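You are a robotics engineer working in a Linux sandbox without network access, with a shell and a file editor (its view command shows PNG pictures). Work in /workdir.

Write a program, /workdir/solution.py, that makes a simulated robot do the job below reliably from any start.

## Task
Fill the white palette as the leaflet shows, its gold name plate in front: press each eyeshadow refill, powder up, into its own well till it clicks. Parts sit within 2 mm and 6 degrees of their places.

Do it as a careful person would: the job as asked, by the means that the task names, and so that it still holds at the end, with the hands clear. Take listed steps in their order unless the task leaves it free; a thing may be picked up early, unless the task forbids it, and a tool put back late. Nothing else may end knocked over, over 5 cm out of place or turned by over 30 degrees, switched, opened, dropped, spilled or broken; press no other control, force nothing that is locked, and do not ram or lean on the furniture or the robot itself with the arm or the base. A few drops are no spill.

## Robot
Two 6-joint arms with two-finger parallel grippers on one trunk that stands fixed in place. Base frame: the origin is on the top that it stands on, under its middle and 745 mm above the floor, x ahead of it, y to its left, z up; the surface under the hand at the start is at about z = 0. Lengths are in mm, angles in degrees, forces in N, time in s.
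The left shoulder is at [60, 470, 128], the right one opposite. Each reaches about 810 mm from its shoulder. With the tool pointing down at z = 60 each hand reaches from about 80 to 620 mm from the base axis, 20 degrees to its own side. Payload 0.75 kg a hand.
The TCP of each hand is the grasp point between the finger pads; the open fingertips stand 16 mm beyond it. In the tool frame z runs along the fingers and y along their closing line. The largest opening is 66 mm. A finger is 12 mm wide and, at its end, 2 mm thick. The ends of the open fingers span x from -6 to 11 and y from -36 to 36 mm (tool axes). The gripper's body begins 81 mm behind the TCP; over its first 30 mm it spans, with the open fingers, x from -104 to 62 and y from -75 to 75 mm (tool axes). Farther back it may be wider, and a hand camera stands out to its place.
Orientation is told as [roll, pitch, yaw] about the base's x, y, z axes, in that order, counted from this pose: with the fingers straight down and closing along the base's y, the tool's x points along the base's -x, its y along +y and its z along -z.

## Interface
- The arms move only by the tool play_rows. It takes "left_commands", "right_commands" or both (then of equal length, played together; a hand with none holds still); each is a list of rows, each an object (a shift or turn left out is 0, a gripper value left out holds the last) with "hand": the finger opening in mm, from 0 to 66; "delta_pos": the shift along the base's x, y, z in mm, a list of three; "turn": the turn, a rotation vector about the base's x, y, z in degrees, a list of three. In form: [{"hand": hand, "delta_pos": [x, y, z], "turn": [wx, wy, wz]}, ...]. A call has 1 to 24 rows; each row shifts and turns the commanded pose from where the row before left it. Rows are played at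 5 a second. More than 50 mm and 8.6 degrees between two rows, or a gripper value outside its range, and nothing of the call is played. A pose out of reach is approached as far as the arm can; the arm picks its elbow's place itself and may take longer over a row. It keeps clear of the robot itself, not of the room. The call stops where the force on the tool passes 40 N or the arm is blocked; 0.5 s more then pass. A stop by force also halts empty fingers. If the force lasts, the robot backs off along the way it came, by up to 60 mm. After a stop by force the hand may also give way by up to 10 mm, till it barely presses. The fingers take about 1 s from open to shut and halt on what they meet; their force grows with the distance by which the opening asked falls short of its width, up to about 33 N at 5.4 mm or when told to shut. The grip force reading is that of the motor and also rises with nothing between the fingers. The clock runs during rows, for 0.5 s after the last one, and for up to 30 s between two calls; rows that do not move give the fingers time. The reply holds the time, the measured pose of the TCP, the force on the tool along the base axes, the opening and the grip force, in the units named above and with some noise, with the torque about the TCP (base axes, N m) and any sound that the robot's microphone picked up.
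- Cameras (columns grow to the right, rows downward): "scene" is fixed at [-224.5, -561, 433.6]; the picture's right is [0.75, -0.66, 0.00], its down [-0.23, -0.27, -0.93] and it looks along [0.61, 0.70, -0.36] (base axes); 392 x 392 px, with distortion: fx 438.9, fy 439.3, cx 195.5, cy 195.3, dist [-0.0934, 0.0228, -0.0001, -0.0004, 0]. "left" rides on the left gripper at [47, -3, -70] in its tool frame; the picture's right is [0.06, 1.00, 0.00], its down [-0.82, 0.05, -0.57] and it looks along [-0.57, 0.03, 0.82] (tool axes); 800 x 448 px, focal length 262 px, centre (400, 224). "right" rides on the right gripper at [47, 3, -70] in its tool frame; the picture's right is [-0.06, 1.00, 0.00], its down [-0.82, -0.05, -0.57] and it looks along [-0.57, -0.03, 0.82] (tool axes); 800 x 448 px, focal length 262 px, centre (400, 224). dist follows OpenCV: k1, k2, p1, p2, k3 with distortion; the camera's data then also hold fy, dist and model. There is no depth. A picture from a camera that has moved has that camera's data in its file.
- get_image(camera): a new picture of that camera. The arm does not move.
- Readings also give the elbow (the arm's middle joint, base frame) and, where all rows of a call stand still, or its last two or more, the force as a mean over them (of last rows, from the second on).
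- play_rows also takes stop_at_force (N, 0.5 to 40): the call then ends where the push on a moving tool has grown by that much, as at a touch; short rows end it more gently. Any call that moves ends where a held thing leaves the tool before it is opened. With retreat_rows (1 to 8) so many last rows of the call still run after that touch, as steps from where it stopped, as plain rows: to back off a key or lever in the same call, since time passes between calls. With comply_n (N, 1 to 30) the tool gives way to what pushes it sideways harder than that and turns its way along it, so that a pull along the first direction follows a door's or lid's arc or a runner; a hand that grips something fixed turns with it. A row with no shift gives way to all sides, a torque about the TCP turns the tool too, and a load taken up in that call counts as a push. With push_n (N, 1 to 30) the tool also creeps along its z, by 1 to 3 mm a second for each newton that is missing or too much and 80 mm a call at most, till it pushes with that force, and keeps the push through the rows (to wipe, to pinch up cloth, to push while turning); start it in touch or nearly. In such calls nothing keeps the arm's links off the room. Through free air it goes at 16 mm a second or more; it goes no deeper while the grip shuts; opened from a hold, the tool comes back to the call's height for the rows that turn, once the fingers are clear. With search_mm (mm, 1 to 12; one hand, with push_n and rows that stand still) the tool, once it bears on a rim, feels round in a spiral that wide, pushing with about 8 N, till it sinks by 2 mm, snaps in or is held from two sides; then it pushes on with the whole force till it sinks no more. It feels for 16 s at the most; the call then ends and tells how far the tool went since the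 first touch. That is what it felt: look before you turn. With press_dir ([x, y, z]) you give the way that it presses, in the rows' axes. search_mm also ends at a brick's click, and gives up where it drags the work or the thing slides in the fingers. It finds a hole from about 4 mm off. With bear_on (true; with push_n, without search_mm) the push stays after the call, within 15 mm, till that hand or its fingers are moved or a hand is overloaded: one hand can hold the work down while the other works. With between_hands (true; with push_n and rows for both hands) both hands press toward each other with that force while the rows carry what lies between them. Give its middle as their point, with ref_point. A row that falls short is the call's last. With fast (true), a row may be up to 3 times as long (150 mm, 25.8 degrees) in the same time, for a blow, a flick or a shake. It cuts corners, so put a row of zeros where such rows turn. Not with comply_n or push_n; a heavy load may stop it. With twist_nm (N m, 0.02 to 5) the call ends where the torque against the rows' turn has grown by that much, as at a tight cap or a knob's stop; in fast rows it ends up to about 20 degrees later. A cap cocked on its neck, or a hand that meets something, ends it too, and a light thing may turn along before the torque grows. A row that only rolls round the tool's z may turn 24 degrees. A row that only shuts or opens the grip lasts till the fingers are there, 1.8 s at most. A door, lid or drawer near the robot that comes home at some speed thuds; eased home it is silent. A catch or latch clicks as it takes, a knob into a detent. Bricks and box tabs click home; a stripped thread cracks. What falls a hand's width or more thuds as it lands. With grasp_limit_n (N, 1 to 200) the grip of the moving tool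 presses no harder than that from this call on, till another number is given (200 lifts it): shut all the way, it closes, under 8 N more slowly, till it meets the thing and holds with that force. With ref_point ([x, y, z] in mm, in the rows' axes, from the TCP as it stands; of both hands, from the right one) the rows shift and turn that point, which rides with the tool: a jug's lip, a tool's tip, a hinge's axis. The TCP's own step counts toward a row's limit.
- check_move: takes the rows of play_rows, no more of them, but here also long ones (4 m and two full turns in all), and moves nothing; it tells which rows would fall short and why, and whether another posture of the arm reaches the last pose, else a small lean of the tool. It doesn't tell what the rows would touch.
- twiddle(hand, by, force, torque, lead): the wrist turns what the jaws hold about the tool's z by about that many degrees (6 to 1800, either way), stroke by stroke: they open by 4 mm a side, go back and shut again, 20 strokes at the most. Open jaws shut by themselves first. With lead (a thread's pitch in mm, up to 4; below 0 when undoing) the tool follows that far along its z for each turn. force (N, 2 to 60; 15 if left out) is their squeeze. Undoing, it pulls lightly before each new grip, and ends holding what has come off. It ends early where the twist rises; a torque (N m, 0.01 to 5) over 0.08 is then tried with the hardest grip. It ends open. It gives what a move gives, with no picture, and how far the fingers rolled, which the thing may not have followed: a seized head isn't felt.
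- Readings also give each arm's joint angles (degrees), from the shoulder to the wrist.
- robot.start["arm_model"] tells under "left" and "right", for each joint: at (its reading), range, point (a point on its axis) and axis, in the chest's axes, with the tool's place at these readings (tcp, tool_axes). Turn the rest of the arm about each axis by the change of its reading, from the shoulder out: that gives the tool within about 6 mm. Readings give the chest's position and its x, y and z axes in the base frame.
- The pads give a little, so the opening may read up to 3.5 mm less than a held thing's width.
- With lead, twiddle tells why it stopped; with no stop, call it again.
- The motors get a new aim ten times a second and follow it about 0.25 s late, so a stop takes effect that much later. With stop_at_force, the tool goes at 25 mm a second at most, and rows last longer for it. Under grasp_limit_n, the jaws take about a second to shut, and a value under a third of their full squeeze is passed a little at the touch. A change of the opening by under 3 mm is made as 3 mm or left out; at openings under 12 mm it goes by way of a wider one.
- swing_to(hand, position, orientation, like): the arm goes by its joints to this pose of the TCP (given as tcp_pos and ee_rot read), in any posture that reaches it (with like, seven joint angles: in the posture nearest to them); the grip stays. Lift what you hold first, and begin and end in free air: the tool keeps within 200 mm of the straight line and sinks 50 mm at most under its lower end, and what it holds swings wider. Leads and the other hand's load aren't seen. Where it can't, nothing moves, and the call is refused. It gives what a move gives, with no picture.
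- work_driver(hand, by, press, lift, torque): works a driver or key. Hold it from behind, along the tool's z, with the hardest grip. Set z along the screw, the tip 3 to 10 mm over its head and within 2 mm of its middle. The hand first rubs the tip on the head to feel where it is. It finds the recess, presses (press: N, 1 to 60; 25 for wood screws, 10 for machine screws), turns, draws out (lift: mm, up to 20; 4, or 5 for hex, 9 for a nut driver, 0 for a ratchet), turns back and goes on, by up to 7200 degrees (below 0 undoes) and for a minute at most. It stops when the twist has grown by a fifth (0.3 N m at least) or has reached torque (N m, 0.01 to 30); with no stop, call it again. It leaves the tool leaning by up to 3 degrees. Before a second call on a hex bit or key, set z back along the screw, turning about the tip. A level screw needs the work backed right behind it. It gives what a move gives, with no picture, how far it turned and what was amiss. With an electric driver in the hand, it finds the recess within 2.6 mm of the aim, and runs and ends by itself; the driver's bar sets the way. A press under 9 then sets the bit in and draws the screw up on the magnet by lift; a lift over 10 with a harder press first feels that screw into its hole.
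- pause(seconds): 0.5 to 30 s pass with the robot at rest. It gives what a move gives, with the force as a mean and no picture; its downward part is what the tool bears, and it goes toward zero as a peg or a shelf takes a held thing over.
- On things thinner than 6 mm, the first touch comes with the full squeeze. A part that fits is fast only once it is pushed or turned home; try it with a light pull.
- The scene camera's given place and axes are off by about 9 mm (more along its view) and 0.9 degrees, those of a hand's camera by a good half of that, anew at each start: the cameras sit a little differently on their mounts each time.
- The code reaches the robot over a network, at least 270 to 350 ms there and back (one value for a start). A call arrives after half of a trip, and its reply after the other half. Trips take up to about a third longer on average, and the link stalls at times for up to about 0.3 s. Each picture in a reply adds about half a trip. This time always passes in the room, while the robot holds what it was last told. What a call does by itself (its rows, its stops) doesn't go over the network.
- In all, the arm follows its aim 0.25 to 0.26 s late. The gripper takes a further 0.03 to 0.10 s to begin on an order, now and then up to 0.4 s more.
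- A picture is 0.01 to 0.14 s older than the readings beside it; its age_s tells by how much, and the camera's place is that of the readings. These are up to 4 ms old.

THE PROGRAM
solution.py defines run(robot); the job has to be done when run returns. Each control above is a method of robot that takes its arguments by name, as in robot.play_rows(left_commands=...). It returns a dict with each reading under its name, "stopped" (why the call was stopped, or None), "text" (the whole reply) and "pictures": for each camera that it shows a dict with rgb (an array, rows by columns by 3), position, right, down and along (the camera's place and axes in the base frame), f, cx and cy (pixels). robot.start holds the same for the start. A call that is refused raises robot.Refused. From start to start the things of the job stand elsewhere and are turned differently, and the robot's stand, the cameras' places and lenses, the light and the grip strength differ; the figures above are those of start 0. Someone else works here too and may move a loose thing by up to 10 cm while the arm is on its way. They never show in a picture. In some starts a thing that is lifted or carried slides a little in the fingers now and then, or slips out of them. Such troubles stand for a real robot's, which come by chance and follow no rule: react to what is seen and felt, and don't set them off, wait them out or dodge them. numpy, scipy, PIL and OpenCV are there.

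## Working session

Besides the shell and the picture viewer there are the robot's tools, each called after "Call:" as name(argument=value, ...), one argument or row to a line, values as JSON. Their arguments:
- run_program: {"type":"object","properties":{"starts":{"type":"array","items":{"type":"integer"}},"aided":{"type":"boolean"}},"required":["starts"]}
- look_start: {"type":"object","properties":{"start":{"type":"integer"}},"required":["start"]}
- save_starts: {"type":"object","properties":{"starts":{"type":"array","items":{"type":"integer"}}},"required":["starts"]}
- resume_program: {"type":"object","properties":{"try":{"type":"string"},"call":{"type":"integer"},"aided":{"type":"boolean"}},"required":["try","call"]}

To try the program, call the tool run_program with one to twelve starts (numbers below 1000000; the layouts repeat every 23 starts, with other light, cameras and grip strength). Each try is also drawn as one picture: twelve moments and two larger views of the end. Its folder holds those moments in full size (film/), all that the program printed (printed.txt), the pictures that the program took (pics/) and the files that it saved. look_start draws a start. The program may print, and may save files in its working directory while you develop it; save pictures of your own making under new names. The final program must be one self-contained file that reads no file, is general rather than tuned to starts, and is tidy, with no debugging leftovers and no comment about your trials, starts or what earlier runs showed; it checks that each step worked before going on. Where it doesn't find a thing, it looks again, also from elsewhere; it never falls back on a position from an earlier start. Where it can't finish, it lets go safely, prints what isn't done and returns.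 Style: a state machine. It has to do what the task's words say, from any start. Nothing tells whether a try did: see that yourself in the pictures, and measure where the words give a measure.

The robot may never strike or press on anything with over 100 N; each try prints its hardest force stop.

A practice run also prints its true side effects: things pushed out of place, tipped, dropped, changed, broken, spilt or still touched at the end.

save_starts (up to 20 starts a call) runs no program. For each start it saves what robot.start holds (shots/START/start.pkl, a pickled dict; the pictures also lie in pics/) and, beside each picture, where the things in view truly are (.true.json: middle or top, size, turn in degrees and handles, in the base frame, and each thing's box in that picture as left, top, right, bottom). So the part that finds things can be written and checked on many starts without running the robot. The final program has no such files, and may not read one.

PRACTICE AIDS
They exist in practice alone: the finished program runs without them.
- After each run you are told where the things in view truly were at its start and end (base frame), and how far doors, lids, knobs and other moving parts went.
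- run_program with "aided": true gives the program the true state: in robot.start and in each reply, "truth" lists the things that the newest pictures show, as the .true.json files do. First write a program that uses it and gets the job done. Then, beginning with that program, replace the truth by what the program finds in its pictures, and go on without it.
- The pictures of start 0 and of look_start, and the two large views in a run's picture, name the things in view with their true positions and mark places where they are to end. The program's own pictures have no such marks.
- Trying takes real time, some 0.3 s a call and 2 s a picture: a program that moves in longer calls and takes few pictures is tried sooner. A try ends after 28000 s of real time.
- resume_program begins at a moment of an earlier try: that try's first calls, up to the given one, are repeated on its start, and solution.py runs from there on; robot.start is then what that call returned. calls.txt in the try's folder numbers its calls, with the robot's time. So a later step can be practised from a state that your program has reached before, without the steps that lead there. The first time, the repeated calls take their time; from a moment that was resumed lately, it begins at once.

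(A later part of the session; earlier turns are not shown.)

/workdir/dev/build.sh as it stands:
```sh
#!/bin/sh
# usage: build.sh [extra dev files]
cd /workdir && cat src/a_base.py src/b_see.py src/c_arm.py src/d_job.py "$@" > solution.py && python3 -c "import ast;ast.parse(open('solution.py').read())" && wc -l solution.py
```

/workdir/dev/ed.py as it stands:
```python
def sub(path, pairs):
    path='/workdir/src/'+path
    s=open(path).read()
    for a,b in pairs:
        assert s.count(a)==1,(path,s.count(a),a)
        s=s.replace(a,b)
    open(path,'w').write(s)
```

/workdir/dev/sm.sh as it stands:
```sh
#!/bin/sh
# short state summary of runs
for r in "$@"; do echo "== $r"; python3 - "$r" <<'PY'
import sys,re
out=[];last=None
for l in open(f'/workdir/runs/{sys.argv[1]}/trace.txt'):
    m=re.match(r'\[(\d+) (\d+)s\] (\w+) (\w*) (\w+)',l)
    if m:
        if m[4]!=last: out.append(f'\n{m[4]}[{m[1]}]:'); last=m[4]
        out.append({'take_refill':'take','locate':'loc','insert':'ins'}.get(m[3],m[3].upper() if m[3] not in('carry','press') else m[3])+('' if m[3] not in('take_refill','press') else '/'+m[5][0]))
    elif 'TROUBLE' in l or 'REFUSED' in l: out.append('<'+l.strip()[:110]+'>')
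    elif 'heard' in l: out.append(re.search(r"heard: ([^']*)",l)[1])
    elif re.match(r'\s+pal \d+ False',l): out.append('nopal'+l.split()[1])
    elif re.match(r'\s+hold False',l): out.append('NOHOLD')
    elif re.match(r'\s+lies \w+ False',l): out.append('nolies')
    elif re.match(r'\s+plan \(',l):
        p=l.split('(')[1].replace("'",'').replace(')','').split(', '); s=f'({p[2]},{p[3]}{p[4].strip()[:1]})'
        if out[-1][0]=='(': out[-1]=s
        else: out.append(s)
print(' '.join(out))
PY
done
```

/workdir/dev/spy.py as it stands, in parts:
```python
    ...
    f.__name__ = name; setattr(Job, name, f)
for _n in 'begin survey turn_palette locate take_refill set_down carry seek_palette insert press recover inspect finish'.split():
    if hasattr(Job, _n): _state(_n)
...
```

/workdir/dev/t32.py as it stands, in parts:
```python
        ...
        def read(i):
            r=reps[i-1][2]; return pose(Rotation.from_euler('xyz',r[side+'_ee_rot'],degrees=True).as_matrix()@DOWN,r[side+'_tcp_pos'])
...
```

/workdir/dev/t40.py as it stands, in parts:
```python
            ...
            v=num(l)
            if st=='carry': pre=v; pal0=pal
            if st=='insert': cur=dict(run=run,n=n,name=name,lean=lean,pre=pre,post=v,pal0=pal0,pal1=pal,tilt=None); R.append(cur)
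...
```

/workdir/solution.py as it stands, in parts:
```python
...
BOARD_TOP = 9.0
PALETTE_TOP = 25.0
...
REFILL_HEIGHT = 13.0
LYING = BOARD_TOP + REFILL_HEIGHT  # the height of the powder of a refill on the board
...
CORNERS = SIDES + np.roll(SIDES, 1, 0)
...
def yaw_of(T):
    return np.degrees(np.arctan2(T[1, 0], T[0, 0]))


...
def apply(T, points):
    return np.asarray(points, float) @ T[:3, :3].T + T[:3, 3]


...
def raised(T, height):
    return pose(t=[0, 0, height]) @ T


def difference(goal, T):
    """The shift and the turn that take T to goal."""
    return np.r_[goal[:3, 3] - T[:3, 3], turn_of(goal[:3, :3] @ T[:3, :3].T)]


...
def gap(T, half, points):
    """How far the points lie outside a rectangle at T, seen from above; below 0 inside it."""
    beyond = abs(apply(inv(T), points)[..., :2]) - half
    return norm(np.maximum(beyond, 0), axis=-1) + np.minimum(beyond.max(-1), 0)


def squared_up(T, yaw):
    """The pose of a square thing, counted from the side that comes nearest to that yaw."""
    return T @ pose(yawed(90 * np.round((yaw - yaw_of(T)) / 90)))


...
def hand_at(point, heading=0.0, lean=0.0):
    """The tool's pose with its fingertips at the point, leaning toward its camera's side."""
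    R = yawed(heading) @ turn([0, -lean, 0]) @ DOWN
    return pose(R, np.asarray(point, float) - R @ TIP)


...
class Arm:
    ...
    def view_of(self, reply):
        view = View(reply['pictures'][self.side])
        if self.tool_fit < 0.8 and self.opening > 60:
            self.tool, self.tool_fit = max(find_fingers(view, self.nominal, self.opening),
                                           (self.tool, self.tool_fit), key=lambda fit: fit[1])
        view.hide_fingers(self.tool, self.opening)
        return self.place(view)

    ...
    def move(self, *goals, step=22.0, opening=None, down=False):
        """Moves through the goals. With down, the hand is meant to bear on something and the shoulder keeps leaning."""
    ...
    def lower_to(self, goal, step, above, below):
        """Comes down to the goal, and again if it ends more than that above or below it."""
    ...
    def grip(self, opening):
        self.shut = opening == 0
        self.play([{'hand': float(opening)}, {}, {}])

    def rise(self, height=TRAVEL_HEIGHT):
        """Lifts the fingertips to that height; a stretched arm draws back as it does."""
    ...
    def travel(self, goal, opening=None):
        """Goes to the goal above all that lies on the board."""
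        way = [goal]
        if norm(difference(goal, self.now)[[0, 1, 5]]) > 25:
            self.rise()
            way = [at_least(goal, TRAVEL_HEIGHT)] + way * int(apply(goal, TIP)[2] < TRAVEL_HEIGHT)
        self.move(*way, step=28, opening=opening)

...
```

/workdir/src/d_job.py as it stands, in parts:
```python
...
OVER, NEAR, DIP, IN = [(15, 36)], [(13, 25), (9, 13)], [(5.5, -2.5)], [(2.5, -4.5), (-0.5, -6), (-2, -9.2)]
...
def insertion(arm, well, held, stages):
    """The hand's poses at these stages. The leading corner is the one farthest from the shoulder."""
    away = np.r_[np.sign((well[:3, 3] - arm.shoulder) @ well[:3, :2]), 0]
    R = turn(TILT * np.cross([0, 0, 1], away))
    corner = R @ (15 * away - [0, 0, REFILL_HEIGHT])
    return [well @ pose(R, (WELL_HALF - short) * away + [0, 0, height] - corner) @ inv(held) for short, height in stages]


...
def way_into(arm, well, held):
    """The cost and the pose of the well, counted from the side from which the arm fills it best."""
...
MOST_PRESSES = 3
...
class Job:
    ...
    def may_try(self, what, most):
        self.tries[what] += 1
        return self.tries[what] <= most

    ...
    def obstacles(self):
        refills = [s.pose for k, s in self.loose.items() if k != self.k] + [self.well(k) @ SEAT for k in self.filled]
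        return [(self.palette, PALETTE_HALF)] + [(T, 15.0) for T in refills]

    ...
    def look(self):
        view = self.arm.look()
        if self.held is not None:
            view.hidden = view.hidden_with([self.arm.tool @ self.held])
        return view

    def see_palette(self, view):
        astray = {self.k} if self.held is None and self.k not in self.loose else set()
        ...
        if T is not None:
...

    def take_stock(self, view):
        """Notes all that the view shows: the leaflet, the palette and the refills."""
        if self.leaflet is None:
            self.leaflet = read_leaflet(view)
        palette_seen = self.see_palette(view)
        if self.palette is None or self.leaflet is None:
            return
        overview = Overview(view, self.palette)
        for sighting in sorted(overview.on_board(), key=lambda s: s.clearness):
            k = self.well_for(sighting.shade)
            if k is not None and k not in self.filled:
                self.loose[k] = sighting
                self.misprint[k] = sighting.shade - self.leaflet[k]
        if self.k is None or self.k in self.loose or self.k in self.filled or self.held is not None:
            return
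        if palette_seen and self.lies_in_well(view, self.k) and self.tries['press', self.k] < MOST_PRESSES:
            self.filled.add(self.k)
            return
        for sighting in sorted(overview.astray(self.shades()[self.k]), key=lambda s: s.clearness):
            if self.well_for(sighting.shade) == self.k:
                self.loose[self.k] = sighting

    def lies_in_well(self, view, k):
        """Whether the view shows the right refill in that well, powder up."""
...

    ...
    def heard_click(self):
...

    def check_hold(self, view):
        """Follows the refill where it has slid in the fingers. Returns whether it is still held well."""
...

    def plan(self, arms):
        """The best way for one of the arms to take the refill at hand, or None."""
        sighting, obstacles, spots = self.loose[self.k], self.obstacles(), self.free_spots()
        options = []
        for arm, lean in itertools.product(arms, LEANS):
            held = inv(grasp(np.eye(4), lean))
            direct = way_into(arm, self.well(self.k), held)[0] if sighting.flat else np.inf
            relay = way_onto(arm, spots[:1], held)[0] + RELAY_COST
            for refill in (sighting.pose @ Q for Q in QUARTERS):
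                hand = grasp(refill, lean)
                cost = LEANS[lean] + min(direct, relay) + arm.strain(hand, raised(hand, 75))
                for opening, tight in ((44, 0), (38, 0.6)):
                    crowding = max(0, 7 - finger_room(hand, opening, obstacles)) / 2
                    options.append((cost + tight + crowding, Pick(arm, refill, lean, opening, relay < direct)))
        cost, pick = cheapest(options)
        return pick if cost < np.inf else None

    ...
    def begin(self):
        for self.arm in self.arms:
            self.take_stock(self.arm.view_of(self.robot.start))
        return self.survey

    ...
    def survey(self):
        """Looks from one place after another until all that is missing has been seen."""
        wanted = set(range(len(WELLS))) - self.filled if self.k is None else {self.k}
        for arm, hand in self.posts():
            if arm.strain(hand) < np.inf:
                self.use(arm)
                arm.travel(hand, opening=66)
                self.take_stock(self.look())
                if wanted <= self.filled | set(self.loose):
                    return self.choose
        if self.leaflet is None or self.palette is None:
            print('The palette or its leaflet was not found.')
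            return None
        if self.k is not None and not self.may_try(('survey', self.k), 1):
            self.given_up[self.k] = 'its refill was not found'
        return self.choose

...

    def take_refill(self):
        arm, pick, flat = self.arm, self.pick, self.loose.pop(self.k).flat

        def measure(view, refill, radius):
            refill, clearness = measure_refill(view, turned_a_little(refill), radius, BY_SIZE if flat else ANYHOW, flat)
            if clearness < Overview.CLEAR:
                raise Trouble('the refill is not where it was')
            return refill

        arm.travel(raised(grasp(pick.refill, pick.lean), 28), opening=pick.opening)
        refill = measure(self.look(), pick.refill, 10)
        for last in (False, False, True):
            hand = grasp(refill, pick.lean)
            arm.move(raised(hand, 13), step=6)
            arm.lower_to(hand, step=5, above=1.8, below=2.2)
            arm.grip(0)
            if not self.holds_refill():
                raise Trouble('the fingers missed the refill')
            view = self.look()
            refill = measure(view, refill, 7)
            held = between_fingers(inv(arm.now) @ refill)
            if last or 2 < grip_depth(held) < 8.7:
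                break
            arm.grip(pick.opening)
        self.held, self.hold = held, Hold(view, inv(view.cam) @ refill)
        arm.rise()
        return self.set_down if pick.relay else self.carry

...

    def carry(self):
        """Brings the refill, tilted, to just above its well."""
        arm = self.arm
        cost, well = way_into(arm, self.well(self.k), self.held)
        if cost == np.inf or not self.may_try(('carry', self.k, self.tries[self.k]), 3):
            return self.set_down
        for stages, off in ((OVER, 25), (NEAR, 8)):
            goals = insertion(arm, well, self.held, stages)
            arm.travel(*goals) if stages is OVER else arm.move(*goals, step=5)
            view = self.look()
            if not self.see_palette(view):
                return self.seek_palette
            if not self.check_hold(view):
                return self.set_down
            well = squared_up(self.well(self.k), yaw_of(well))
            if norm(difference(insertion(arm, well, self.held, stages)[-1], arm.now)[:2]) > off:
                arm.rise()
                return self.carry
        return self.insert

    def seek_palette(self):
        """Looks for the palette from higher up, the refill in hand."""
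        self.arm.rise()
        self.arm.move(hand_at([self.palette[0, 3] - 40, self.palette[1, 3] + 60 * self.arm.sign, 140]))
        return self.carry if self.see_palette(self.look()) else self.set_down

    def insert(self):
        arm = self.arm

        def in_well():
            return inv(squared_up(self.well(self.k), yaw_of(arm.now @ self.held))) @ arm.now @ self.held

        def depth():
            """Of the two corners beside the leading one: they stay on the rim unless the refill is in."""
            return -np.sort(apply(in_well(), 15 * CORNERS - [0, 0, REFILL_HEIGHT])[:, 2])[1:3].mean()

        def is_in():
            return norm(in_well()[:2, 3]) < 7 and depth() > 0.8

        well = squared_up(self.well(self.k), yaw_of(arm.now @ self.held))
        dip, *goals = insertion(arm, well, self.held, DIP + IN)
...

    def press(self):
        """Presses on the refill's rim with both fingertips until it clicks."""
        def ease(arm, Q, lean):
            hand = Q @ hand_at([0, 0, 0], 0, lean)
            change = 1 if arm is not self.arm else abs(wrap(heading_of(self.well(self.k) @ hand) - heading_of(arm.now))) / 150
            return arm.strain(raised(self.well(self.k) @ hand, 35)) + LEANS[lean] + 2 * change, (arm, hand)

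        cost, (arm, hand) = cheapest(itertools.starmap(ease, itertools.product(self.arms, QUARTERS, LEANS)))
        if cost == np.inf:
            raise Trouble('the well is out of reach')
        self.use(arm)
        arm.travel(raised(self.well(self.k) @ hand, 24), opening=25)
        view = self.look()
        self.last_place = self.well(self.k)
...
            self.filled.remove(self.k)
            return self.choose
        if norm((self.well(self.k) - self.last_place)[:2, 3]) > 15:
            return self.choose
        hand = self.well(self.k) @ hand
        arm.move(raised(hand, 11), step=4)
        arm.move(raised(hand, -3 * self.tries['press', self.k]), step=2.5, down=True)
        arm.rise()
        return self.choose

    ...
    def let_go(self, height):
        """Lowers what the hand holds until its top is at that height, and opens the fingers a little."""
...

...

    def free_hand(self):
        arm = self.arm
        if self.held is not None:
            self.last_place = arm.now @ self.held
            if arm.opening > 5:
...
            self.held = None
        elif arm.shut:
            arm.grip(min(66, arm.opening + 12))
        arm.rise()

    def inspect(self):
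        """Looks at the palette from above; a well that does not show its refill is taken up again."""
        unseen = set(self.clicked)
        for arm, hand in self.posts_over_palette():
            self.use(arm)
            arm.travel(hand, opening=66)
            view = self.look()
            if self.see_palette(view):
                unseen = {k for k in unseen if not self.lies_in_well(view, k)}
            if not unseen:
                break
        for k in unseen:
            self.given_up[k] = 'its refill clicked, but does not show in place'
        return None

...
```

View /workdir/dev/v.png

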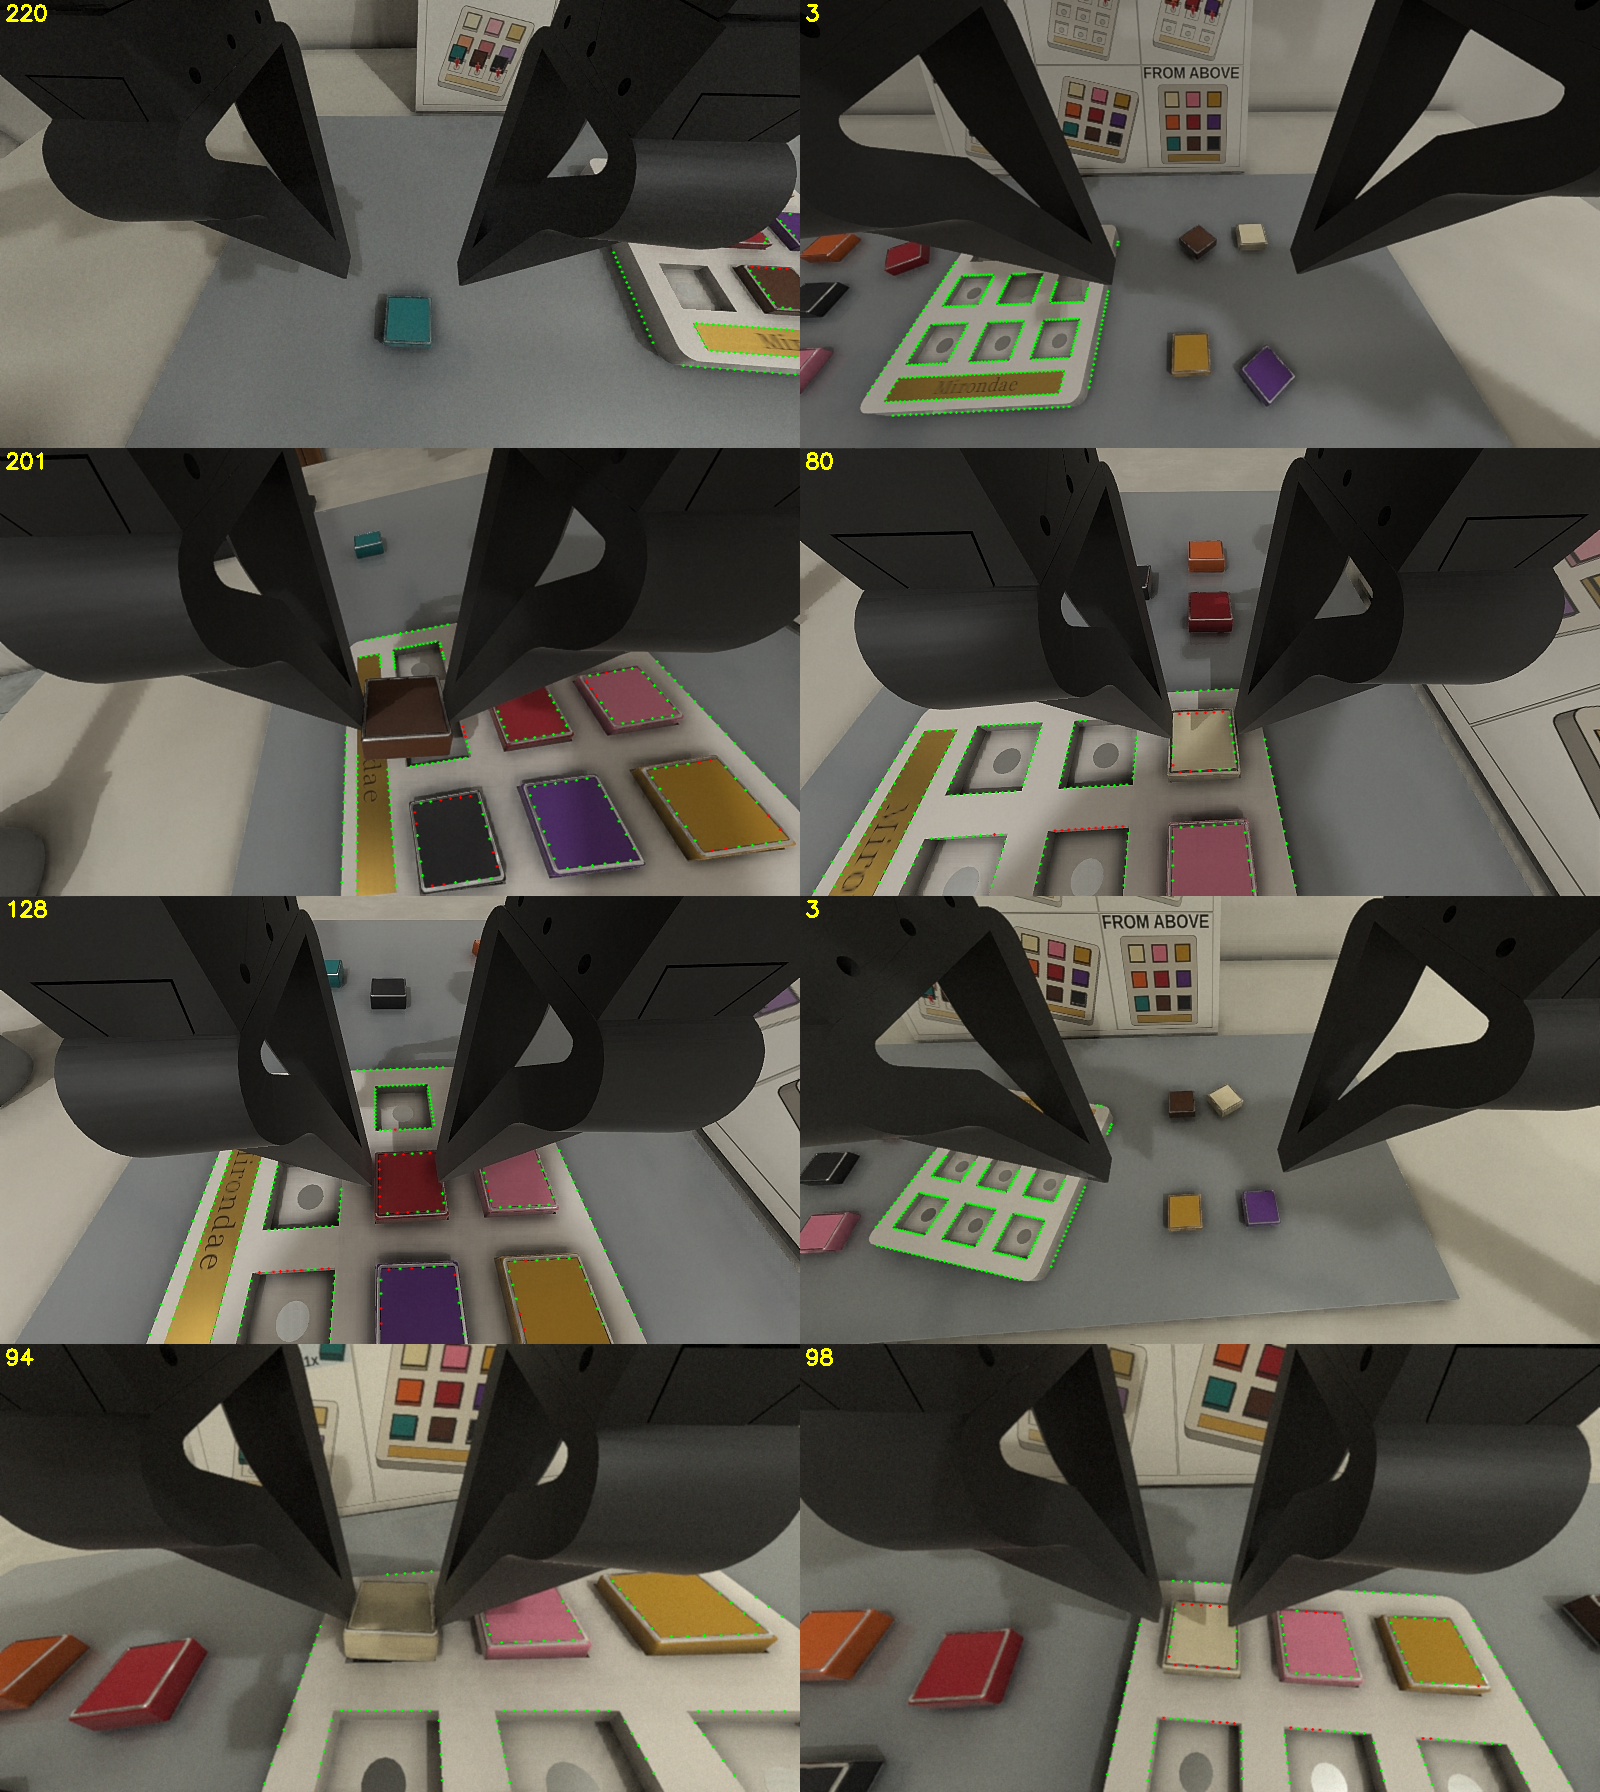

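```bash
cd /workdir/dev; cat > e65.py <<'E'
from ed import sub
import re
s=open('/workdir/src/d_job.py').read()
a=s.index("    def carry(self):"); b=s.index("    def press(self):")
s=s[:a]+'''    def carry(self):
        """Brings the refill, tilted, over its well."""
        cost, well = way_into(self.arm, self.well(self.k), self.held)
        if cost == np.inf or not self.may_try(('carry', self.k, self.tries[self.k]), 3):
            return self.set_down
        self.arm.travel(*insertion(self.arm, well, self.held, OVER))
        view = self.look()
        if not self.see_palette(view):
            return self.seek_palette
        if not self.check_hold(view):
            return self.set_down
        return self.line_up if self.aside_of(OVER) < 25 else self.carry

    def seek_palette(self):
        """Looks for the palette from higher up, the refill in hand."""
        self.arm.rise()
        self.arm.move(hand_at([self.palette[0, 3] - 40, self.palette[1, 3] + 60 * self.arm.sign, 140]))
        return self.carry if self.see_palette(self.look()) else self.set_down

    def line_up(self):
        """Comes down to just above the well and looks once more."""
        self.arm.move(*self.poses_at(NEAR), step=5)
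        view = self.look()
        self.see_palette(view)
        if not self.check_hold(view):
            return self.set_down
        if self.aside_of(NEAR) < 8:
            return self.insert
        self.arm.rise()
        return self.carry

    def insert(self):
        """Slides the refill into the well's corner, and lets go only where it has got in."""
        arm = self.arm
        dip, *goals = self.poses_at(DIP + IN)
        arm.lower_to(dip, step=2.5, above=1.5, below=np.inf)
        arm.move(*goals, step=2.5, down=True)
        if self.depth_in_well() < 1.5:
            arm.move(raised(goals[-1], -2), step=2.5, down=True)
        view = self.look()
        self.see_palette(view)
        if not (self.heard_click() or self.check_hold(view) and self.depth_in_well() > 0.8):
            arm.rise()
            return self.carry
        self.last_place, self.held = self.well(self.k), None
        arm.grip(39)
        self.filled.add(self.k)
        self.tries['press', self.k] = 0
        arm.rise(50)
        return self.press

'''+s[b:]
open('/workdir/src/d_job.py','w').write(s)
sub('d_job.py',[
("""    def plan(self, arms):""","""    def poses_at(self, stages):
        \"\"\"The hand's poses at these stages of the insertion, with the refill turned as it is.\"\"\"
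        well = squared_up(self.well(self.k), yaw_of(self.arm.now @ self.held))
        return insertion(self.arm, well, self.held, stages)

    def aside_of(self, stages):
        return norm(difference(self.poses_at(stages)[-1], self.arm.now)[:2])

    def depth_in_well(self):
        \"\"\"Of the held refill's two corners beside the leading one: they stay on the rim unless it is in.\"\"\"
        T = inv(self.well(self.k)) @ self.arm.now @ self.held
        heights = np.sort(apply(T, 15 * CORNERS - [0, 0, REFILL_HEIGHT])[:, 2])
        return -heights[1:3].mean() if norm(T[:2, 3]) < 7 else 0.0

    def plan(self, arms):"""),
("""        if not self.see_palette(view) or not self.lies_in_well(view, self.k) or not self.may_try(('press', self.k), MOST_PRESSES):
""","""        self.see_palette(view)
        if not self.lies_in_well(view, self.k) or not self.may_try(('press', self.k), MOST_PRESSES):
"""),
("""        for self.arm in self.arms:
            self.take_stock(self.arm.view_of(self.robot.start))
""","""        for arm in self.arms:
            self.arm = arm
            self.take_stock(arm.view_of(self.robot.start))
"""),
("""            if arm.opening > 5:
                self.let_go(PALETTE_TOP if arm.opening < 20 else LYING)
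""","""            if arm.opening > 20:
                below = [T[2, 3] for T, half in self.obstacles() if gap(T, half, self.last_place[:3, 3]) < 15]
                self.let_go(max(below, default=BOARD_TOP) + REFILL_HEIGHT)
            elif arm.opening > 5:
                self.let_go(PALETTE_TOP)
"""),
("""    def free_hand(self):
""","""    def free_hand(self):
        \"\"\"Sets down what the hand holds, a refill or the palette, and lifts the hand clear.\"\"\"
"""),
("Looks at the palette from above; a well that does not show its refill is taken up again.","Looks at the palette from above until each well that clicked has shown its refill."),
("'its refill was not found'","'its refill was not found lying powder up'"),
("""    def take_refill(self):
""","""    def take_refill(self):
        \"\"\"Measures the refill from close by, grips it near its top and lifts it.\"\"\"
"""),
])
E
PYTHONPATH=. python3 e65.py; sed -i "s/seek_palette insert press/seek_palette line_up insert press/" spy.py; sed -i "s/if st=='carry': pre/if st in('carry','line_up'): pre/" t40.py; sed -i "s/'insert':'ins'}/'insert':'ins','line_up':'lu'}/" sm.sh; ./build.sh dev/spy.py; python3 -m pyflakes ../solution.py 2>&1 | head
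```

```text
1469 solution.py
python3.13: No module named pyflakes
```

Call:
run_program(
  starts=[115,116,119,127,131,133,134,122,126,128,132,137],
  aided=true,
)

```text
start 115: the program ran to its end; ended at 521 s after 240 calls; force stops 0; side effects: none; picture: runs/026_start115/film.png
truly, at the start (base frame, mm): white refill palette middle [279.0, 9.0, 17.0], turned -105.0 degrees; cream eyeshadow refill middle [365.0, -215.0, 16.0], turned -90.0 degrees; pink eyeshadow refill middle [245.0, 165.0, 16.0], turned -90.0 degrees; gold eyeshadow refill middle [245.0, -145.0, 16.0], turned -90.0 degrees; orange eyeshadow refill middle [365.0, 235.0, 16.0], turned -90.0 degrees; red eyeshadow refill middle [348.0, 176.0, 16.0], turned -179.0 degrees; purple eyeshadow refill middle [245.0, -215.0, 16.0], turned -90.0 degrees; teal eyeshadow refill middle [248.0, 246.0, 16.0], turned 117.0 degrees; brown eyeshadow refill middle [365.0, -145.0, 16.0], turned -90.0 degrees; black eyeshadow refill middle [305.0, 200.0, 16.0], turned -90.0 degrees; grey work board middle [325.0, 10.0, 5.0], turned -90.0 degrees; palette leaflet middle [592.0, 10.0, 133.0], turned -90.0 degrees
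truly, at the end (base frame, mm): white refill palette middle [297.0, 7.0, 17.0], turned -93.0 degrees; cream eyeshadow refill middle [353.0, 50.0, 25.0], turned -3.0 degrees; pink eyeshadow refill middle [351.0, 4.0, 25.0], turned -92.0 degrees; gold eyeshadow refill middle [348.0, -42.0, 25.0], turned -94.0 degrees; orange eyeshadow refill middle [307.0, 52.0, 25.0], turned 177.0 degrees; red eyeshadow refill middle [305.0, 6.0, 25.0], turned 87.0 degrees; purple eyeshadow refill middle [303.0, -39.0, 25.0], turned -93.0 degrees; teal eyeshadow refill middle [261.0, 55.0, 25.0], turned 88.0 degrees; brown eyeshadow refill middle [259.0, 9.0, 25.0], turned -93.0 degrees; black eyeshadow refill middle [257.0, -37.0, 25.0], turned -92.0 degrees
turn_palette: the right arm stopped: stopped in row 9 (right hand): the held thing left the tool; the commanded pose is now the measured one
All refills have clicked into their wells.
calls 240 t 521 cpu 58

start 116: the program ran to its end; ended at 659 s after 291 calls; force stops 0; side effects: none; picture: runs/026_start116/film.png
truly, at the start (base frame, mm): white refill palette middle [278.0, 60.0, 17.0], turned -60.0 degrees; cream eyeshadow refill middle [365.0, -165.0, 16.0], turned -90.0 degrees; pink eyeshadow refill middle [245.0, 215.0, 16.0], turned -90.0 degrees; gold eyeshadow refill middle [242.0, -107.0, 16.0], turned -159.0 degrees; orange eyeshadow refill middle [365.0, 285.0, 16.0], turned -90.0 degrees; red eyeshadow refill middle [365.0, 215.0, 16.0], turned -90.0 degrees; purple eyeshadow refill middle [245.0, -165.0, 16.0], turned -90.0 degrees; teal eyeshadow refill middle [239.0, 303.0, 16.0], turned 35.0 degrees; brown eyeshadow refill middle [365.0, -95.0, 16.0], turned -90.0 degrees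; black eyeshadow refill middle [305.0, 250.0, 16.0], turned -90.0 degrees; grey work board middle [325.0, 60.0, 5.0], turned -90.0 degrees; palette leaflet middle [597.0, 60.0, 133.0], turned -90.0 degrees
truly, at the end (base frame, mm): white refill palette middle [375.0, 25.0, 17.0], turned -89.0 degrees; cream eyeshadow refill middle [428.0, 72.0, 25.0], turned -88.0 degrees; pink eyeshadow refill middle [429.0, 26.0, 25.0], turned -88.0 degrees; gold eyeshadow refill middle [430.0, -20.0, 25.0], turned -88.0 degrees; orange eyeshadow refill middle [382.0, 71.0, 25.0], turned -178.0 degrees; red eyeshadow refill middle [383.0, 25.0, 25.0], turned -179.0 degrees; purple eyeshadow refill middle [384.0, -21.0, 25.0], turned -89.0 degrees; teal eyeshadow refill middle [336.0, 70.0, 25.0], turned 1.0 degrees; brown eyeshadow refill middle [337.0, 24.0, 25.0], turned -90.0 degrees; black eyeshadow refill middle [338.0, -22.0, 25.0], turned -178.0 degrees; grey work board middle [325.0, 60.0, 5.0], turned -90.0 degrees
All refills have clicked into their wells.
calls 291 t 659 cpu 70

start 119: the program ran to its end; ended at 541 s after 241 calls; force stops 0; side effects: none; picture: runs/026_start119/film.png
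truly, at the start (base frame, mm): white refill palette middle [289.0, -16.0, 17.0], turned 172.0 degrees; cream eyeshadow refill middle [365.0, -265.0, 16.0], turned -90.0 degrees; pink eyeshadow refill middle [245.0, 115.0, 16.0], turned -90.0 degrees; gold eyeshadow refill middle [245.0, -195.0, 16.0], turned -90.0 degrees; orange eyeshadow refill middle [365.0, 185.0, 16.0], turned -90.0 degrees; red eyeshadow refill middle [365.0, 115.0, 16.0], turned -90.0 degrees; purple eyeshadow refill middle [245.0, -265.0, 16.0], turned -90.0 degrees; teal eyeshadow refill middle [251.0, 199.0, 16.0], turned -55.0 degrees; brown eyeshadow refill middle [365.0, -195.0, 16.0], turned -90.0 degrees; black eyeshadow refill middle [305.0, 150.0, 16.0], turned -90.0 degrees; grey work board middle [325.0, -40.0, 5.0], turned -90.0 degrees; palette leaflet middle [592.0, -40.0, 133.0], turned -90.0 degrees
truly, at the end (base frame, mm): white refill palette middle [306.0, -17.0, 17.0], turned -88.0 degrees; cream eyeshadow refill middle [358.0, 31.0, 25.0], turned 2.0 degrees; pink eyeshadow refill middle [360.0, -15.0, 25.0], turned -87.0 degrees; gold eyeshadow refill middle [361.0, -61.0, 25.0], turned -89.0 degrees; orange eyeshadow refill middle [312.0, 29.0, 25.0], turned -177.0 degrees; red eyeshadow refill middle [314.0, -17.0, 25.0], turned -88.0 degrees; purple eyeshadow refill middle [315.0, -63.0, 25.0], turned -87.0 degrees; teal eyeshadow refill middle [266.0, 27.0, 25.0], turned -88.0 degrees; brown eyeshadow refill middle [268.0, -19.0, 25.0], turned 2.0 degrees; black eyeshadow refill middle [269.0, -64.0, 25.0], turned -88.0 degrees; grey work board middle [325.0, -40.0, 5.0], turned -90.0 degrees
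All refills have clicked into their wells.
calls 241 t 540 cpu 53

start 127: the program ran to its end; ended at 517 s after 237 calls; force stops 0; side effects: none; picture: runs/026_start127/film.png
truly, at the start (base frame, mm): white refill palette middle [277.0, -56.0, 17.0], turned -2.0 degrees; cream eyeshadow refill middle [365.0, -265.0, 16.0], turned -90.0 degrees; pink eyeshadow refill middle [226.0, 105.0, 16.0], turned -173.0 degrees; gold eyeshadow refill middle [245.0, -195.0, 16.0], turned -90.0 degrees; orange eyeshadow refill middle [365.0, 185.0, 16.0], turned -90.0 degrees; red eyeshadow refill middle [365.0, 115.0, 16.0], turned -90.0 degrees; purple eyeshadow refill middle [245.0, -265.0, 16.0], turned -90.0 degrees; teal eyeshadow refill middle [245.0, 185.0, 16.0], turned -90.0 degrees; brown eyeshadow refill middle [346.0, -204.0, 16.0], turned -79.0 degrees; black eyeshadow refill middle [305.0, 150.0, 16.0], turned -90.0 degrees; grey work board middle [325.0, -40.0, 5.0], turned -90.0 degrees; palette leaflet middle [592.0, -40.0, 133.0], turned -90.0 degrees
truly, at the end (base frame, mm): white refill palette middle [294.0, -52.0, 17.0], turned -89.0 degrees; cream eyeshadow refill middle [347.0, -4.0, 25.0], turned 1.0 degrees; pink eyeshadow refill middle [348.0, -50.0, 25.0], turned -179.0 degrees; gold eyeshadow refill middle [349.0, -96.0, 25.0], turned -89.0 degrees; orange eyeshadow refill middle [301.0, -6.0, 25.0], turned -179.0 degrees; red eyeshadow refill middle [302.0, -52.0, 25.0], turned -88.0 degrees; purple eyeshadow refill middle [303.0, -98.0, 25.0], turned -89.0 degrees; teal eyeshadow refill middle [255.0, -7.0, 25.0], turned -88.0 degrees; brown eyeshadow refill middle [256.0, -53.0, 25.0], turned 1.0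 degrees; black eyeshadow refill middle [257.0, -99.0, 25.0], turned -89.0 degrees; grey work board middle [325.0, -40.0, 5.0], turned -90.0 degrees
All refills have clicked into their wells.
calls 237 t 516 cpu 61

start 131: the program ran to its end; ended at 573 s after 266 calls; force stops 0; side effects: none; picture: runs/026_start131/film.png
truly, at the start (base frame, mm): white refill palette middle [297.0, 110.0, 17.0], turned -90.0 degrees; cream eyeshadow refill middle [365.0, -115.0, 16.0], turned -90.0 degrees; pink eyeshadow refill middle [245.0, 265.0, 16.0], turned -90.0 degrees; gold eyeshadow refill middle [264.0, -38.0, 16.0], turned 11.0 degrees; orange eyeshadow refill middle [382.0, 319.0, 16.0], turned -91.0 degrees; red eyeshadow refill middle [367.0, 250.0, 16.0], turned -131.0 degrees; purple eyeshadow refill middle [245.0, -115.0, 16.0], turned -90.0 degrees; teal eyeshadow refill middle [245.0, 335.0, 16.0], turned -90.0 degrees; brown eyeshadow refill middle [365.0, -45.0, 16.0], turned -90.0 degrees; black eyeshadow refill middle [305.0, 300.0, 16.0], turned -90.0 degrees; grey work board middle [325.0, 110.0, 5.0], turned -90.0 degrees; palette leaflet middle [592.0, 110.0, 133.0], turned -90.0 degrees
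truly, at the end (base frame, mm): white refill palette middle [313.0, 90.0, 17.0], turned -91.0 degrees; cream eyeshadow refill middle [368.0, 135.0, 25.0], turned -90.0 degrees; pink eyeshadow refill middle [367.0, 89.0, 25.0], turned -90.0 degrees; gold eyeshadow refill middle [366.0, 43.0, 25.0], turned -1.0 degrees; orange eyeshadow refill middle [322.0, 136.0, 25.0], turned 180.0 degrees; red eyeshadow refill middle [321.0, 90.0, 25.0], turned 180.0 degrees; purple eyeshadow refill middle [320.0, 44.0, 25.0], turned -90.0 degrees; teal eyeshadow refill middle [276.0, 137.0, 25.0], turned 180.0 degrees; brown eyeshadow refill middle [275.0, 91.0, 25.0], turned -90.0 degrees; black eyeshadow refill middle [274.0, 45.0, 25.0], turned 179.0 degrees; grey work board middle [325.0, 110.0, 5.0], turned -90.0 degrees
take_refill: the refill is not where it was
All refills have clicked into their wells.
calls 266 t 573 cpu 80

start 133: the program ran to its end; ended at 534 s after 240 calls; force stops 0; side effects: none; picture: runs/026_start133/film.png
truly, at the start (base frame, mm): white refill palette middle [277.0, 15.0, 17.0], turned 71.0 degrees; cream eyeshadow refill middle [365.0, -215.0, 16.0], turned -90.0 degrees; pink eyeshadow refill middle [245.0, 165.0, 16.0], turned -90.0 degrees; gold eyeshadow refill middle [245.0, -145.0, 16.0], turned -90.0 degrees; orange eyeshadow refill middle [365.0, 235.0, 16.0], turned -90.0 degrees; red eyeshadow refill middle [365.0, 165.0, 16.0], turned -90.0 degrees; purple eyeshadow refill middle [261.0, -225.0, 16.0], turned 134.0 degrees; teal eyeshadow refill middle [255.0, 229.0, 16.0], turned -30.0 degrees; brown eyeshadow refill middle [365.0, -145.0, 16.0], turned -90.0 degrees; black eyeshadow refill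 middle [305.0, 200.0, 16.0], turned -90.0 degrees; grey work board middle [325.0, 10.0, 5.0], turned -90.0 degrees; palette leaflet middle [592.0, 10.0, 133.0], turned -90.0 degrees
truly, at the end (base frame, mm): white refill palette middle [293.0, 12.0, 17.0], turned -91.0 degrees; cream eyeshadow refill middle [347.0, 57.0, 25.0], turned -2.0 degrees; pink eyeshadow refill middle [347.0, 11.0, 25.0], turned -91.0 degrees; gold eyeshadow refill middle [346.0, -35.0, 25.0], turned -91.0 degrees; orange eyeshadow refill middle [301.0, 57.0, 25.0], turned 179.0 degrees; red eyeshadow refill middle [301.0, 11.0, 25.0], turned -91.0 degrees; purple eyeshadow refill middle [300.0, -35.0, 25.0], turned 179.0 degrees; teal eyeshadow refill middle [255.0, 58.0, 25.0], turned -90.0 degrees; brown eyeshadow refill middle [255.0, 12.0, 25.0], turned -91.0 degrees; black eyeshadow refill middle [254.0, -34.0, 25.0], turned -90.0 degrees
All refills have clicked into their wells.
calls 240 t 533 cpu 55

start 134: the program ran to its end; ended at 580 s after 264 calls; force stops 0; side effects: none; picture: runs/026_start134/film.png
truly, at the start (base frame, mm): white refill palette middle [283.0, 134.0, 17.0], turned 160.0 degrees; cream eyeshadow refill middle [365.0, -115.0, 16.0], turned -90.0 degrees; pink eyeshadow refill middle [245.0, 265.0, 16.0], turned -90.0 degrees; gold eyeshadow refill middle [237.0, -29.0, 16.0], turned 122.0 degrees; orange eyeshadow refill middle [365.0, 335.0, 16.0], turned -90.0 degrees; red eyeshadow refill middle [365.0, 265.0, 16.0], turned -90.0 degrees; purple eyeshadow refill middle [253.0, -132.0, 16.0], turned -175.0 degrees; teal eyeshadow refill middle [256.0, 348.0, 16.0], turned 105.0 degrees; brown eyeshadow refill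 middle [365.0, -45.0, 16.0], turned -90.0 degrees; black eyeshadow refill middle [305.0, 300.0, 16.0], turned -90.0 degrees; grey work board middle [325.0, 110.0, 5.0], turned -90.0 degrees; palette leaflet middle [592.0, 110.0, 133.0], turned -90.0 degrees
truly, at the end (base frame, mm): white refill palette middle [296.0, 115.0, 17.0], turned -88.0 degrees; cream eyeshadow refill middle [349.0, 163.0, 25.0], turned -87.0 degrees; pink eyeshadow refill middle [350.0, 117.0, 25.0], turned -177.0 degrees; gold eyeshadow refill middle [352.0, 71.0, 25.0], turned 93.0 degrees; orange eyeshadow refill middle [303.0, 162.0, 25.0], turned -177.0 degrees; red eyeshadow refill middle [304.0, 116.0, 25.0], turned -177.0 degrees; purple eyeshadow refill middle [306.0, 70.0, 25.0], turned -178.0 degrees; teal eyeshadow refill middle [257.0, 160.0, 25.0], turned 2.0 degrees; brown eyeshadow refill middle [258.0, 114.0, 25.0], turned -88.0 degrees; black eyeshadow refill middle [260.0, 68.0, 25.0], turned -177.0 degrees; grey work board middle [325.0, 109.0, 5.0], turned -90.0 degrees
All refills have clicked into their wells.
calls 264 t 580 cpu 69

start 122: the program ran to its end; ended at 554 s after 246 calls; force stops 0; side effects: none; picture: runs/026_start122/film.png
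truly, at the start (base frame, mm): white refill palette middle [297.0, 10.0, 17.0], turned -90.0 degrees; cream eyeshadow refill middle [365.0, -215.0, 16.0], turned -90.0 degrees; pink eyeshadow refill middle [245.0, 165.0, 16.0], turned -90.0 degrees; gold eyeshadow refill middle [245.0, -145.0, 16.0], turned -90.0 degrees; orange eyeshadow refill middle [365.0, 235.0, 16.0], turned -90.0 degrees; red eyeshadow refill middle [365.0, 165.0, 16.0], turned -90.0 degrees; purple eyeshadow refill middle [245.0, -215.0, 16.0], turned -90.0 degrees; teal eyeshadow refill middle [259.0, 217.0, 16.0], turned -81.0 degrees; brown eyeshadow refill middle [365.0, -145.0, 16.0], turned -90.0 degrees; black eyeshadow refill middle [305.0, 200.0, 16.0], turned -90.0 degrees; grey work board middle [325.0, 10.0, 5.0], turned -90.0 degrees; palette leaflet middle [592.0, 10.0, 133.0], turned -90.0 degrees
truly, at the end (base frame, mm): white refill palette middle [309.0, 2.0, 17.0], turned -89.0 degrees; cream eyeshadow refill middle [363.0, 49.0, 25.0], turned 1.0 degrees; pink eyeshadow refill middle [363.0, 3.0, 25.0], turned -88.0 degrees; gold eyeshadow refill middle [364.0, -43.0, 25.0], turned -90.0 degrees; orange eyeshadow refill middle [317.0, 48.0, 25.0], turned 180.0 degrees; red eyeshadow refill middle [317.0, 2.0, 25.0], turned -180.0 degrees; purple eyeshadow refill middle [318.0, -44.0, 25.0], turned -90.0 degrees; teal eyeshadow refill middle [271.0, 48.0, 25.0], turned -89.0 degrees; brown eyeshadow refill middle [271.0, 2.0, 25.0], turned -90.0 degrees; black eyeshadow refill middle [272.0, -44.0, 25.0], turned -178.0 degrees
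All refills have clicked into their wells.
calls 246 t 554 cpu 59

start 126: the program ran to its end; ended at 506 s after 239 calls; force stops 0; side effects: none; picture: runs/026_start126/film.png
truly, at the start (base frame, mm): white refill palette middle [297.0, 60.0, 17.0], turned -90.0 degrees; cream eyeshadow refill middle [365.0, -165.0, 16.0], turned -90.0 degrees; pink eyeshadow refill middle [245.0, 215.0, 16.0], turned -90.0 degrees; gold eyeshadow refill middle [245.0, -95.0, 16.0], turned -90.0 degrees; orange eyeshadow refill middle [365.0, 285.0, 16.0], turned -90.0 degrees; red eyeshadow refill middle [370.0, 221.0, 16.0], turned -171.0 degrees; purple eyeshadow refill middle [245.0, -165.0, 16.0], turned -90.0 degrees; teal eyeshadow refill middle [245.0, 285.0, 16.0], turned -90.0 degrees; brown eyeshadow refill middle [358.0, -113.0, 16.0], turned 38.0 degrees; black eyeshadow refill middle [306.0, 238.0, 16.0], turned 139.0 degrees; grey work board middle [325.0, 60.0, 5.0], turned -90.0 degrees; palette leaflet middle [592.0, 60.0, 133.0], turned -90.0 degrees
truly, at the end (base frame, mm): white refill palette middle [312.0, 50.0, 17.0], turned -91.0 degrees; cream eyeshadow refill middle [367.0, 95.0, 25.0], turned -2.0 degrees; pink eyeshadow refill middle [366.0, 49.0, 25.0], turned -91.0 degrees; gold eyeshadow refill middle [365.0, 3.0, 25.0], turned -90.0 degrees; orange eyeshadow refill middle [321.0, 96.0, 25.0], turned 179.0 degrees; red eyeshadow refill middle [320.0, 50.0, 25.0], turned 180.0 degrees; purple eyeshadow refill middle [319.0, 4.0, 25.0], turned -92.0 degrees; teal eyeshadow refill middle [275.0, 97.0, 25.0], turned 180.0 degrees; brown eyeshadow refill middle [274.0, 51.0, 25.0], turned 88.0 degrees; black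 eyeshadow refill middle [273.0, 5.0, 25.0], turned 89.0 degrees; grey work board middle [325.0, 60.0, 5.0], turned -90.0 degrees
All refills have clicked into their wells.
calls 239 t 506 cpu 59

start 128: the program ran to its end; ended at 510 s after 223 calls; force stops 0; side effects: none; picture: runs/026_start128/film.png
truly, at the start (base frame, mm): white refill palette middle [297.0, -90.0, 17.0], turned -90.0 degrees; cream eyeshadow refill middle [365.0, -315.0, 16.0], turned -90.0 degrees; pink eyeshadow refill middle [245.0, 65.0, 16.0], turned -90.0 degrees; gold eyeshadow refill middle [237.0, -263.0, 16.0], turned 15.0 degrees; orange eyeshadow refill middle [365.0, 135.0, 16.0], turned -90.0 degrees; red eyeshadow refill middle [365.0, 65.0, 16.0], turned -90.0 degrees; purple eyeshadow refill middle [245.0, -315.0, 16.0], turned -90.0 degrees; teal eyeshadow refill middle [246.0, 147.0, 16.0], turned 102.0 degrees; brown eyeshadow refill middle [375.0, -271.0, 16.0], turned 82.0 degrees; black eyeshadow refill middle [305.0, 100.0, 16.0], turned -90.0 degrees; grey work board middle [325.0, -90.0, 5.0], turned -90.0 degrees; palette leaflet middle [592.0, -90.0, 133.0], turned -90.0 degrees
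truly, at the end (base frame, mm): white refill palette middle [315.0, -78.0, 17.0], turned -88.0 degrees; cream eyeshadow refill middle [367.0, -31.0, 25.0], turned -89.0 degrees; pink eyeshadow refill middle [369.0, -77.0, 25.0], turned -90.0 degrees; gold eyeshadow refill middle [370.0, -123.0, 25.0], turned 90.0 degrees; orange eyeshadow refill middle [321.0, -32.0, 25.0], turned -88.0 degrees; red eyeshadow refill middle [323.0, -78.0, 25.0], turned -88.0 degrees; purple eyeshadow refill middle [324.0, -124.0, 25.0], turned 1.0 degrees; teal eyeshadow refill middle [275.0, -34.0, 25.0], turned 92.0 degrees; brown eyeshadow refill middle [277.0, -80.0, 25.0], turned -178.0 degrees; black eyeshadow refill middle [278.0, -126.0, 25.0], turned -89.0 degrees; grey work board middle [325.0, -90.0, 5.0], turned -90.0 degrees
All refills have clicked into their wells.
calls 223 t 510 cpu 66

start 132: the program ran to its end; ended at 496 s after 236 calls; force stops 0; side effects: none; picture: runs/026_start132/film.png
truly, at the start (base frame, mm): white refill palette middle [297.0, 10.0, 17.0], turned -90.0 degrees; cream eyeshadow refill middle [365.0, -215.0, 16.0], turned -90.0 degrees; pink eyeshadow refill middle [245.0, 165.0, 16.0], turned -90.0 degrees; gold eyeshadow refill middle [257.0, -164.0, 16.0], turned 41.0 degrees; orange eyeshadow refill middle [365.0, 235.0, 16.0], turned -90.0 degrees; red eyeshadow refill middle [365.0, 165.0, 16.0], turned -90.0 degrees; purple eyeshadow refill middle [245.0, -215.0, 16.0], turned -90.0 degrees; teal eyeshadow refill middle [252.0, 251.0, 16.0], turned 156.0 degrees; brown eyeshadow refill middle [351.0, -162.0, 16.0], turned 97.0 degrees; black eyeshadow refill middle [305.0, 200.0, 16.0], turned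 -90.0 degrees; grey work board middle [325.0, 10.0, 5.0], turned -90.0 degrees; palette leaflet middle [592.0, 10.0, 133.0], turned -90.0 degrees
truly, at the end (base frame, mm): white refill palette middle [314.0, 9.0, 17.0], turned -89.0 degrees; cream eyeshadow refill middle [367.0, 56.0, 25.0], turned 0.0 degrees; pink eyeshadow refill middle [368.0, 10.0, 25.0], turned -89.0 degrees; gold eyeshadow refill middle [369.0, -36.0, 25.0], turned 92.0 degrees; orange eyeshadow refill middle [321.0, 55.0, 25.0], turned -180.0 degrees; red eyeshadow refill middle [322.0, 9.0, 25.0], turned -88.0 degrees; purple eyeshadow refill middle [323.0, -37.0, 25.0], turned -90.0 degrees; teal eyeshadow refill middle [275.0, 55.0, 25.0], turned 92.0 degrees; brown eyeshadow refill middle [276.0, 9.0, 25.0], turned -179.0 degrees; black eyeshadow refill middle [277.0, -37.0, 25.0], turned -89.0 degrees
take_refill: the refill is not where it was
All refills have clicked into their wells.
calls 236 t 496 cpu 59

start 137: the program ran to its end; ended at 580 s after 258 calls; force stops 0; side effects: none; picture: runs/026_start137/film.png
truly, at the start (base frame, mm): white refill palette middle [297.0, 60.0, 17.0], turned -90.0 degrees; cream eyeshadow refill middle [365.0, -165.0, 16.0], turned -90.0 degrees; pink eyeshadow refill middle [245.0, 215.0, 16.0], turned -90.0 degrees; gold eyeshadow refill middle [245.0, -95.0, 16.0], turned -90.0 degrees; orange eyeshadow refill middle [365.0, 285.0, 16.0], turned -90.0 degrees; red eyeshadow refill middle [365.0, 215.0, 16.0], turned -90.0 degrees; purple eyeshadow refill middle [245.0, -165.0, 16.0], turned -90.0 degrees; teal eyeshadow refill middle [245.0, 285.0, 16.0], turned -90.0 degrees; brown eyeshadow refill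 middle [365.0, -95.0, 16.0], turned -90.0 degrees; black eyeshadow refill middle [305.0, 250.0, 16.0], turned -90.0 degrees; grey work board middle [325.0, 60.0, 5.0], turned -90.0 degrees; palette leaflet middle [592.0, 60.0, 133.0], turned -90.0 degrees
truly, at the end (base frame, mm): white refill palette middle [311.0, 50.0, 17.0], turned -91.0 degrees; cream eyeshadow refill middle [366.0, 96.0, 25.0], turned -91.0 degrees; pink eyeshadow refill middle [365.0, 50.0, 25.0], turned -91.0 degrees; gold eyeshadow refill middle [364.0, 4.0, 25.0], turned -91.0 degrees; orange eyeshadow refill middle [320.0, 96.0, 25.0], turned 179.0 degrees; red eyeshadow refill middle [319.0, 50.0, 25.0], turned 180.0 degrees; purple eyeshadow refill middle [318.0, 4.0, 25.0], turned -92.0 degrees; teal eyeshadow refill middle [274.0, 97.0, 25.0], turned 180.0 degrees; brown eyeshadow refill middle [273.0, 51.0, 25.0], turned -91.0 degrees; black eyeshadow refill middle [272.0, 5.0, 25.0], turned 180.0 degrees; grey work board middle [325.0, 60.0, 5.0], turned -90.0 degrees
All refills have clicked into their wells.
calls 258 t 580 cpu 66
```

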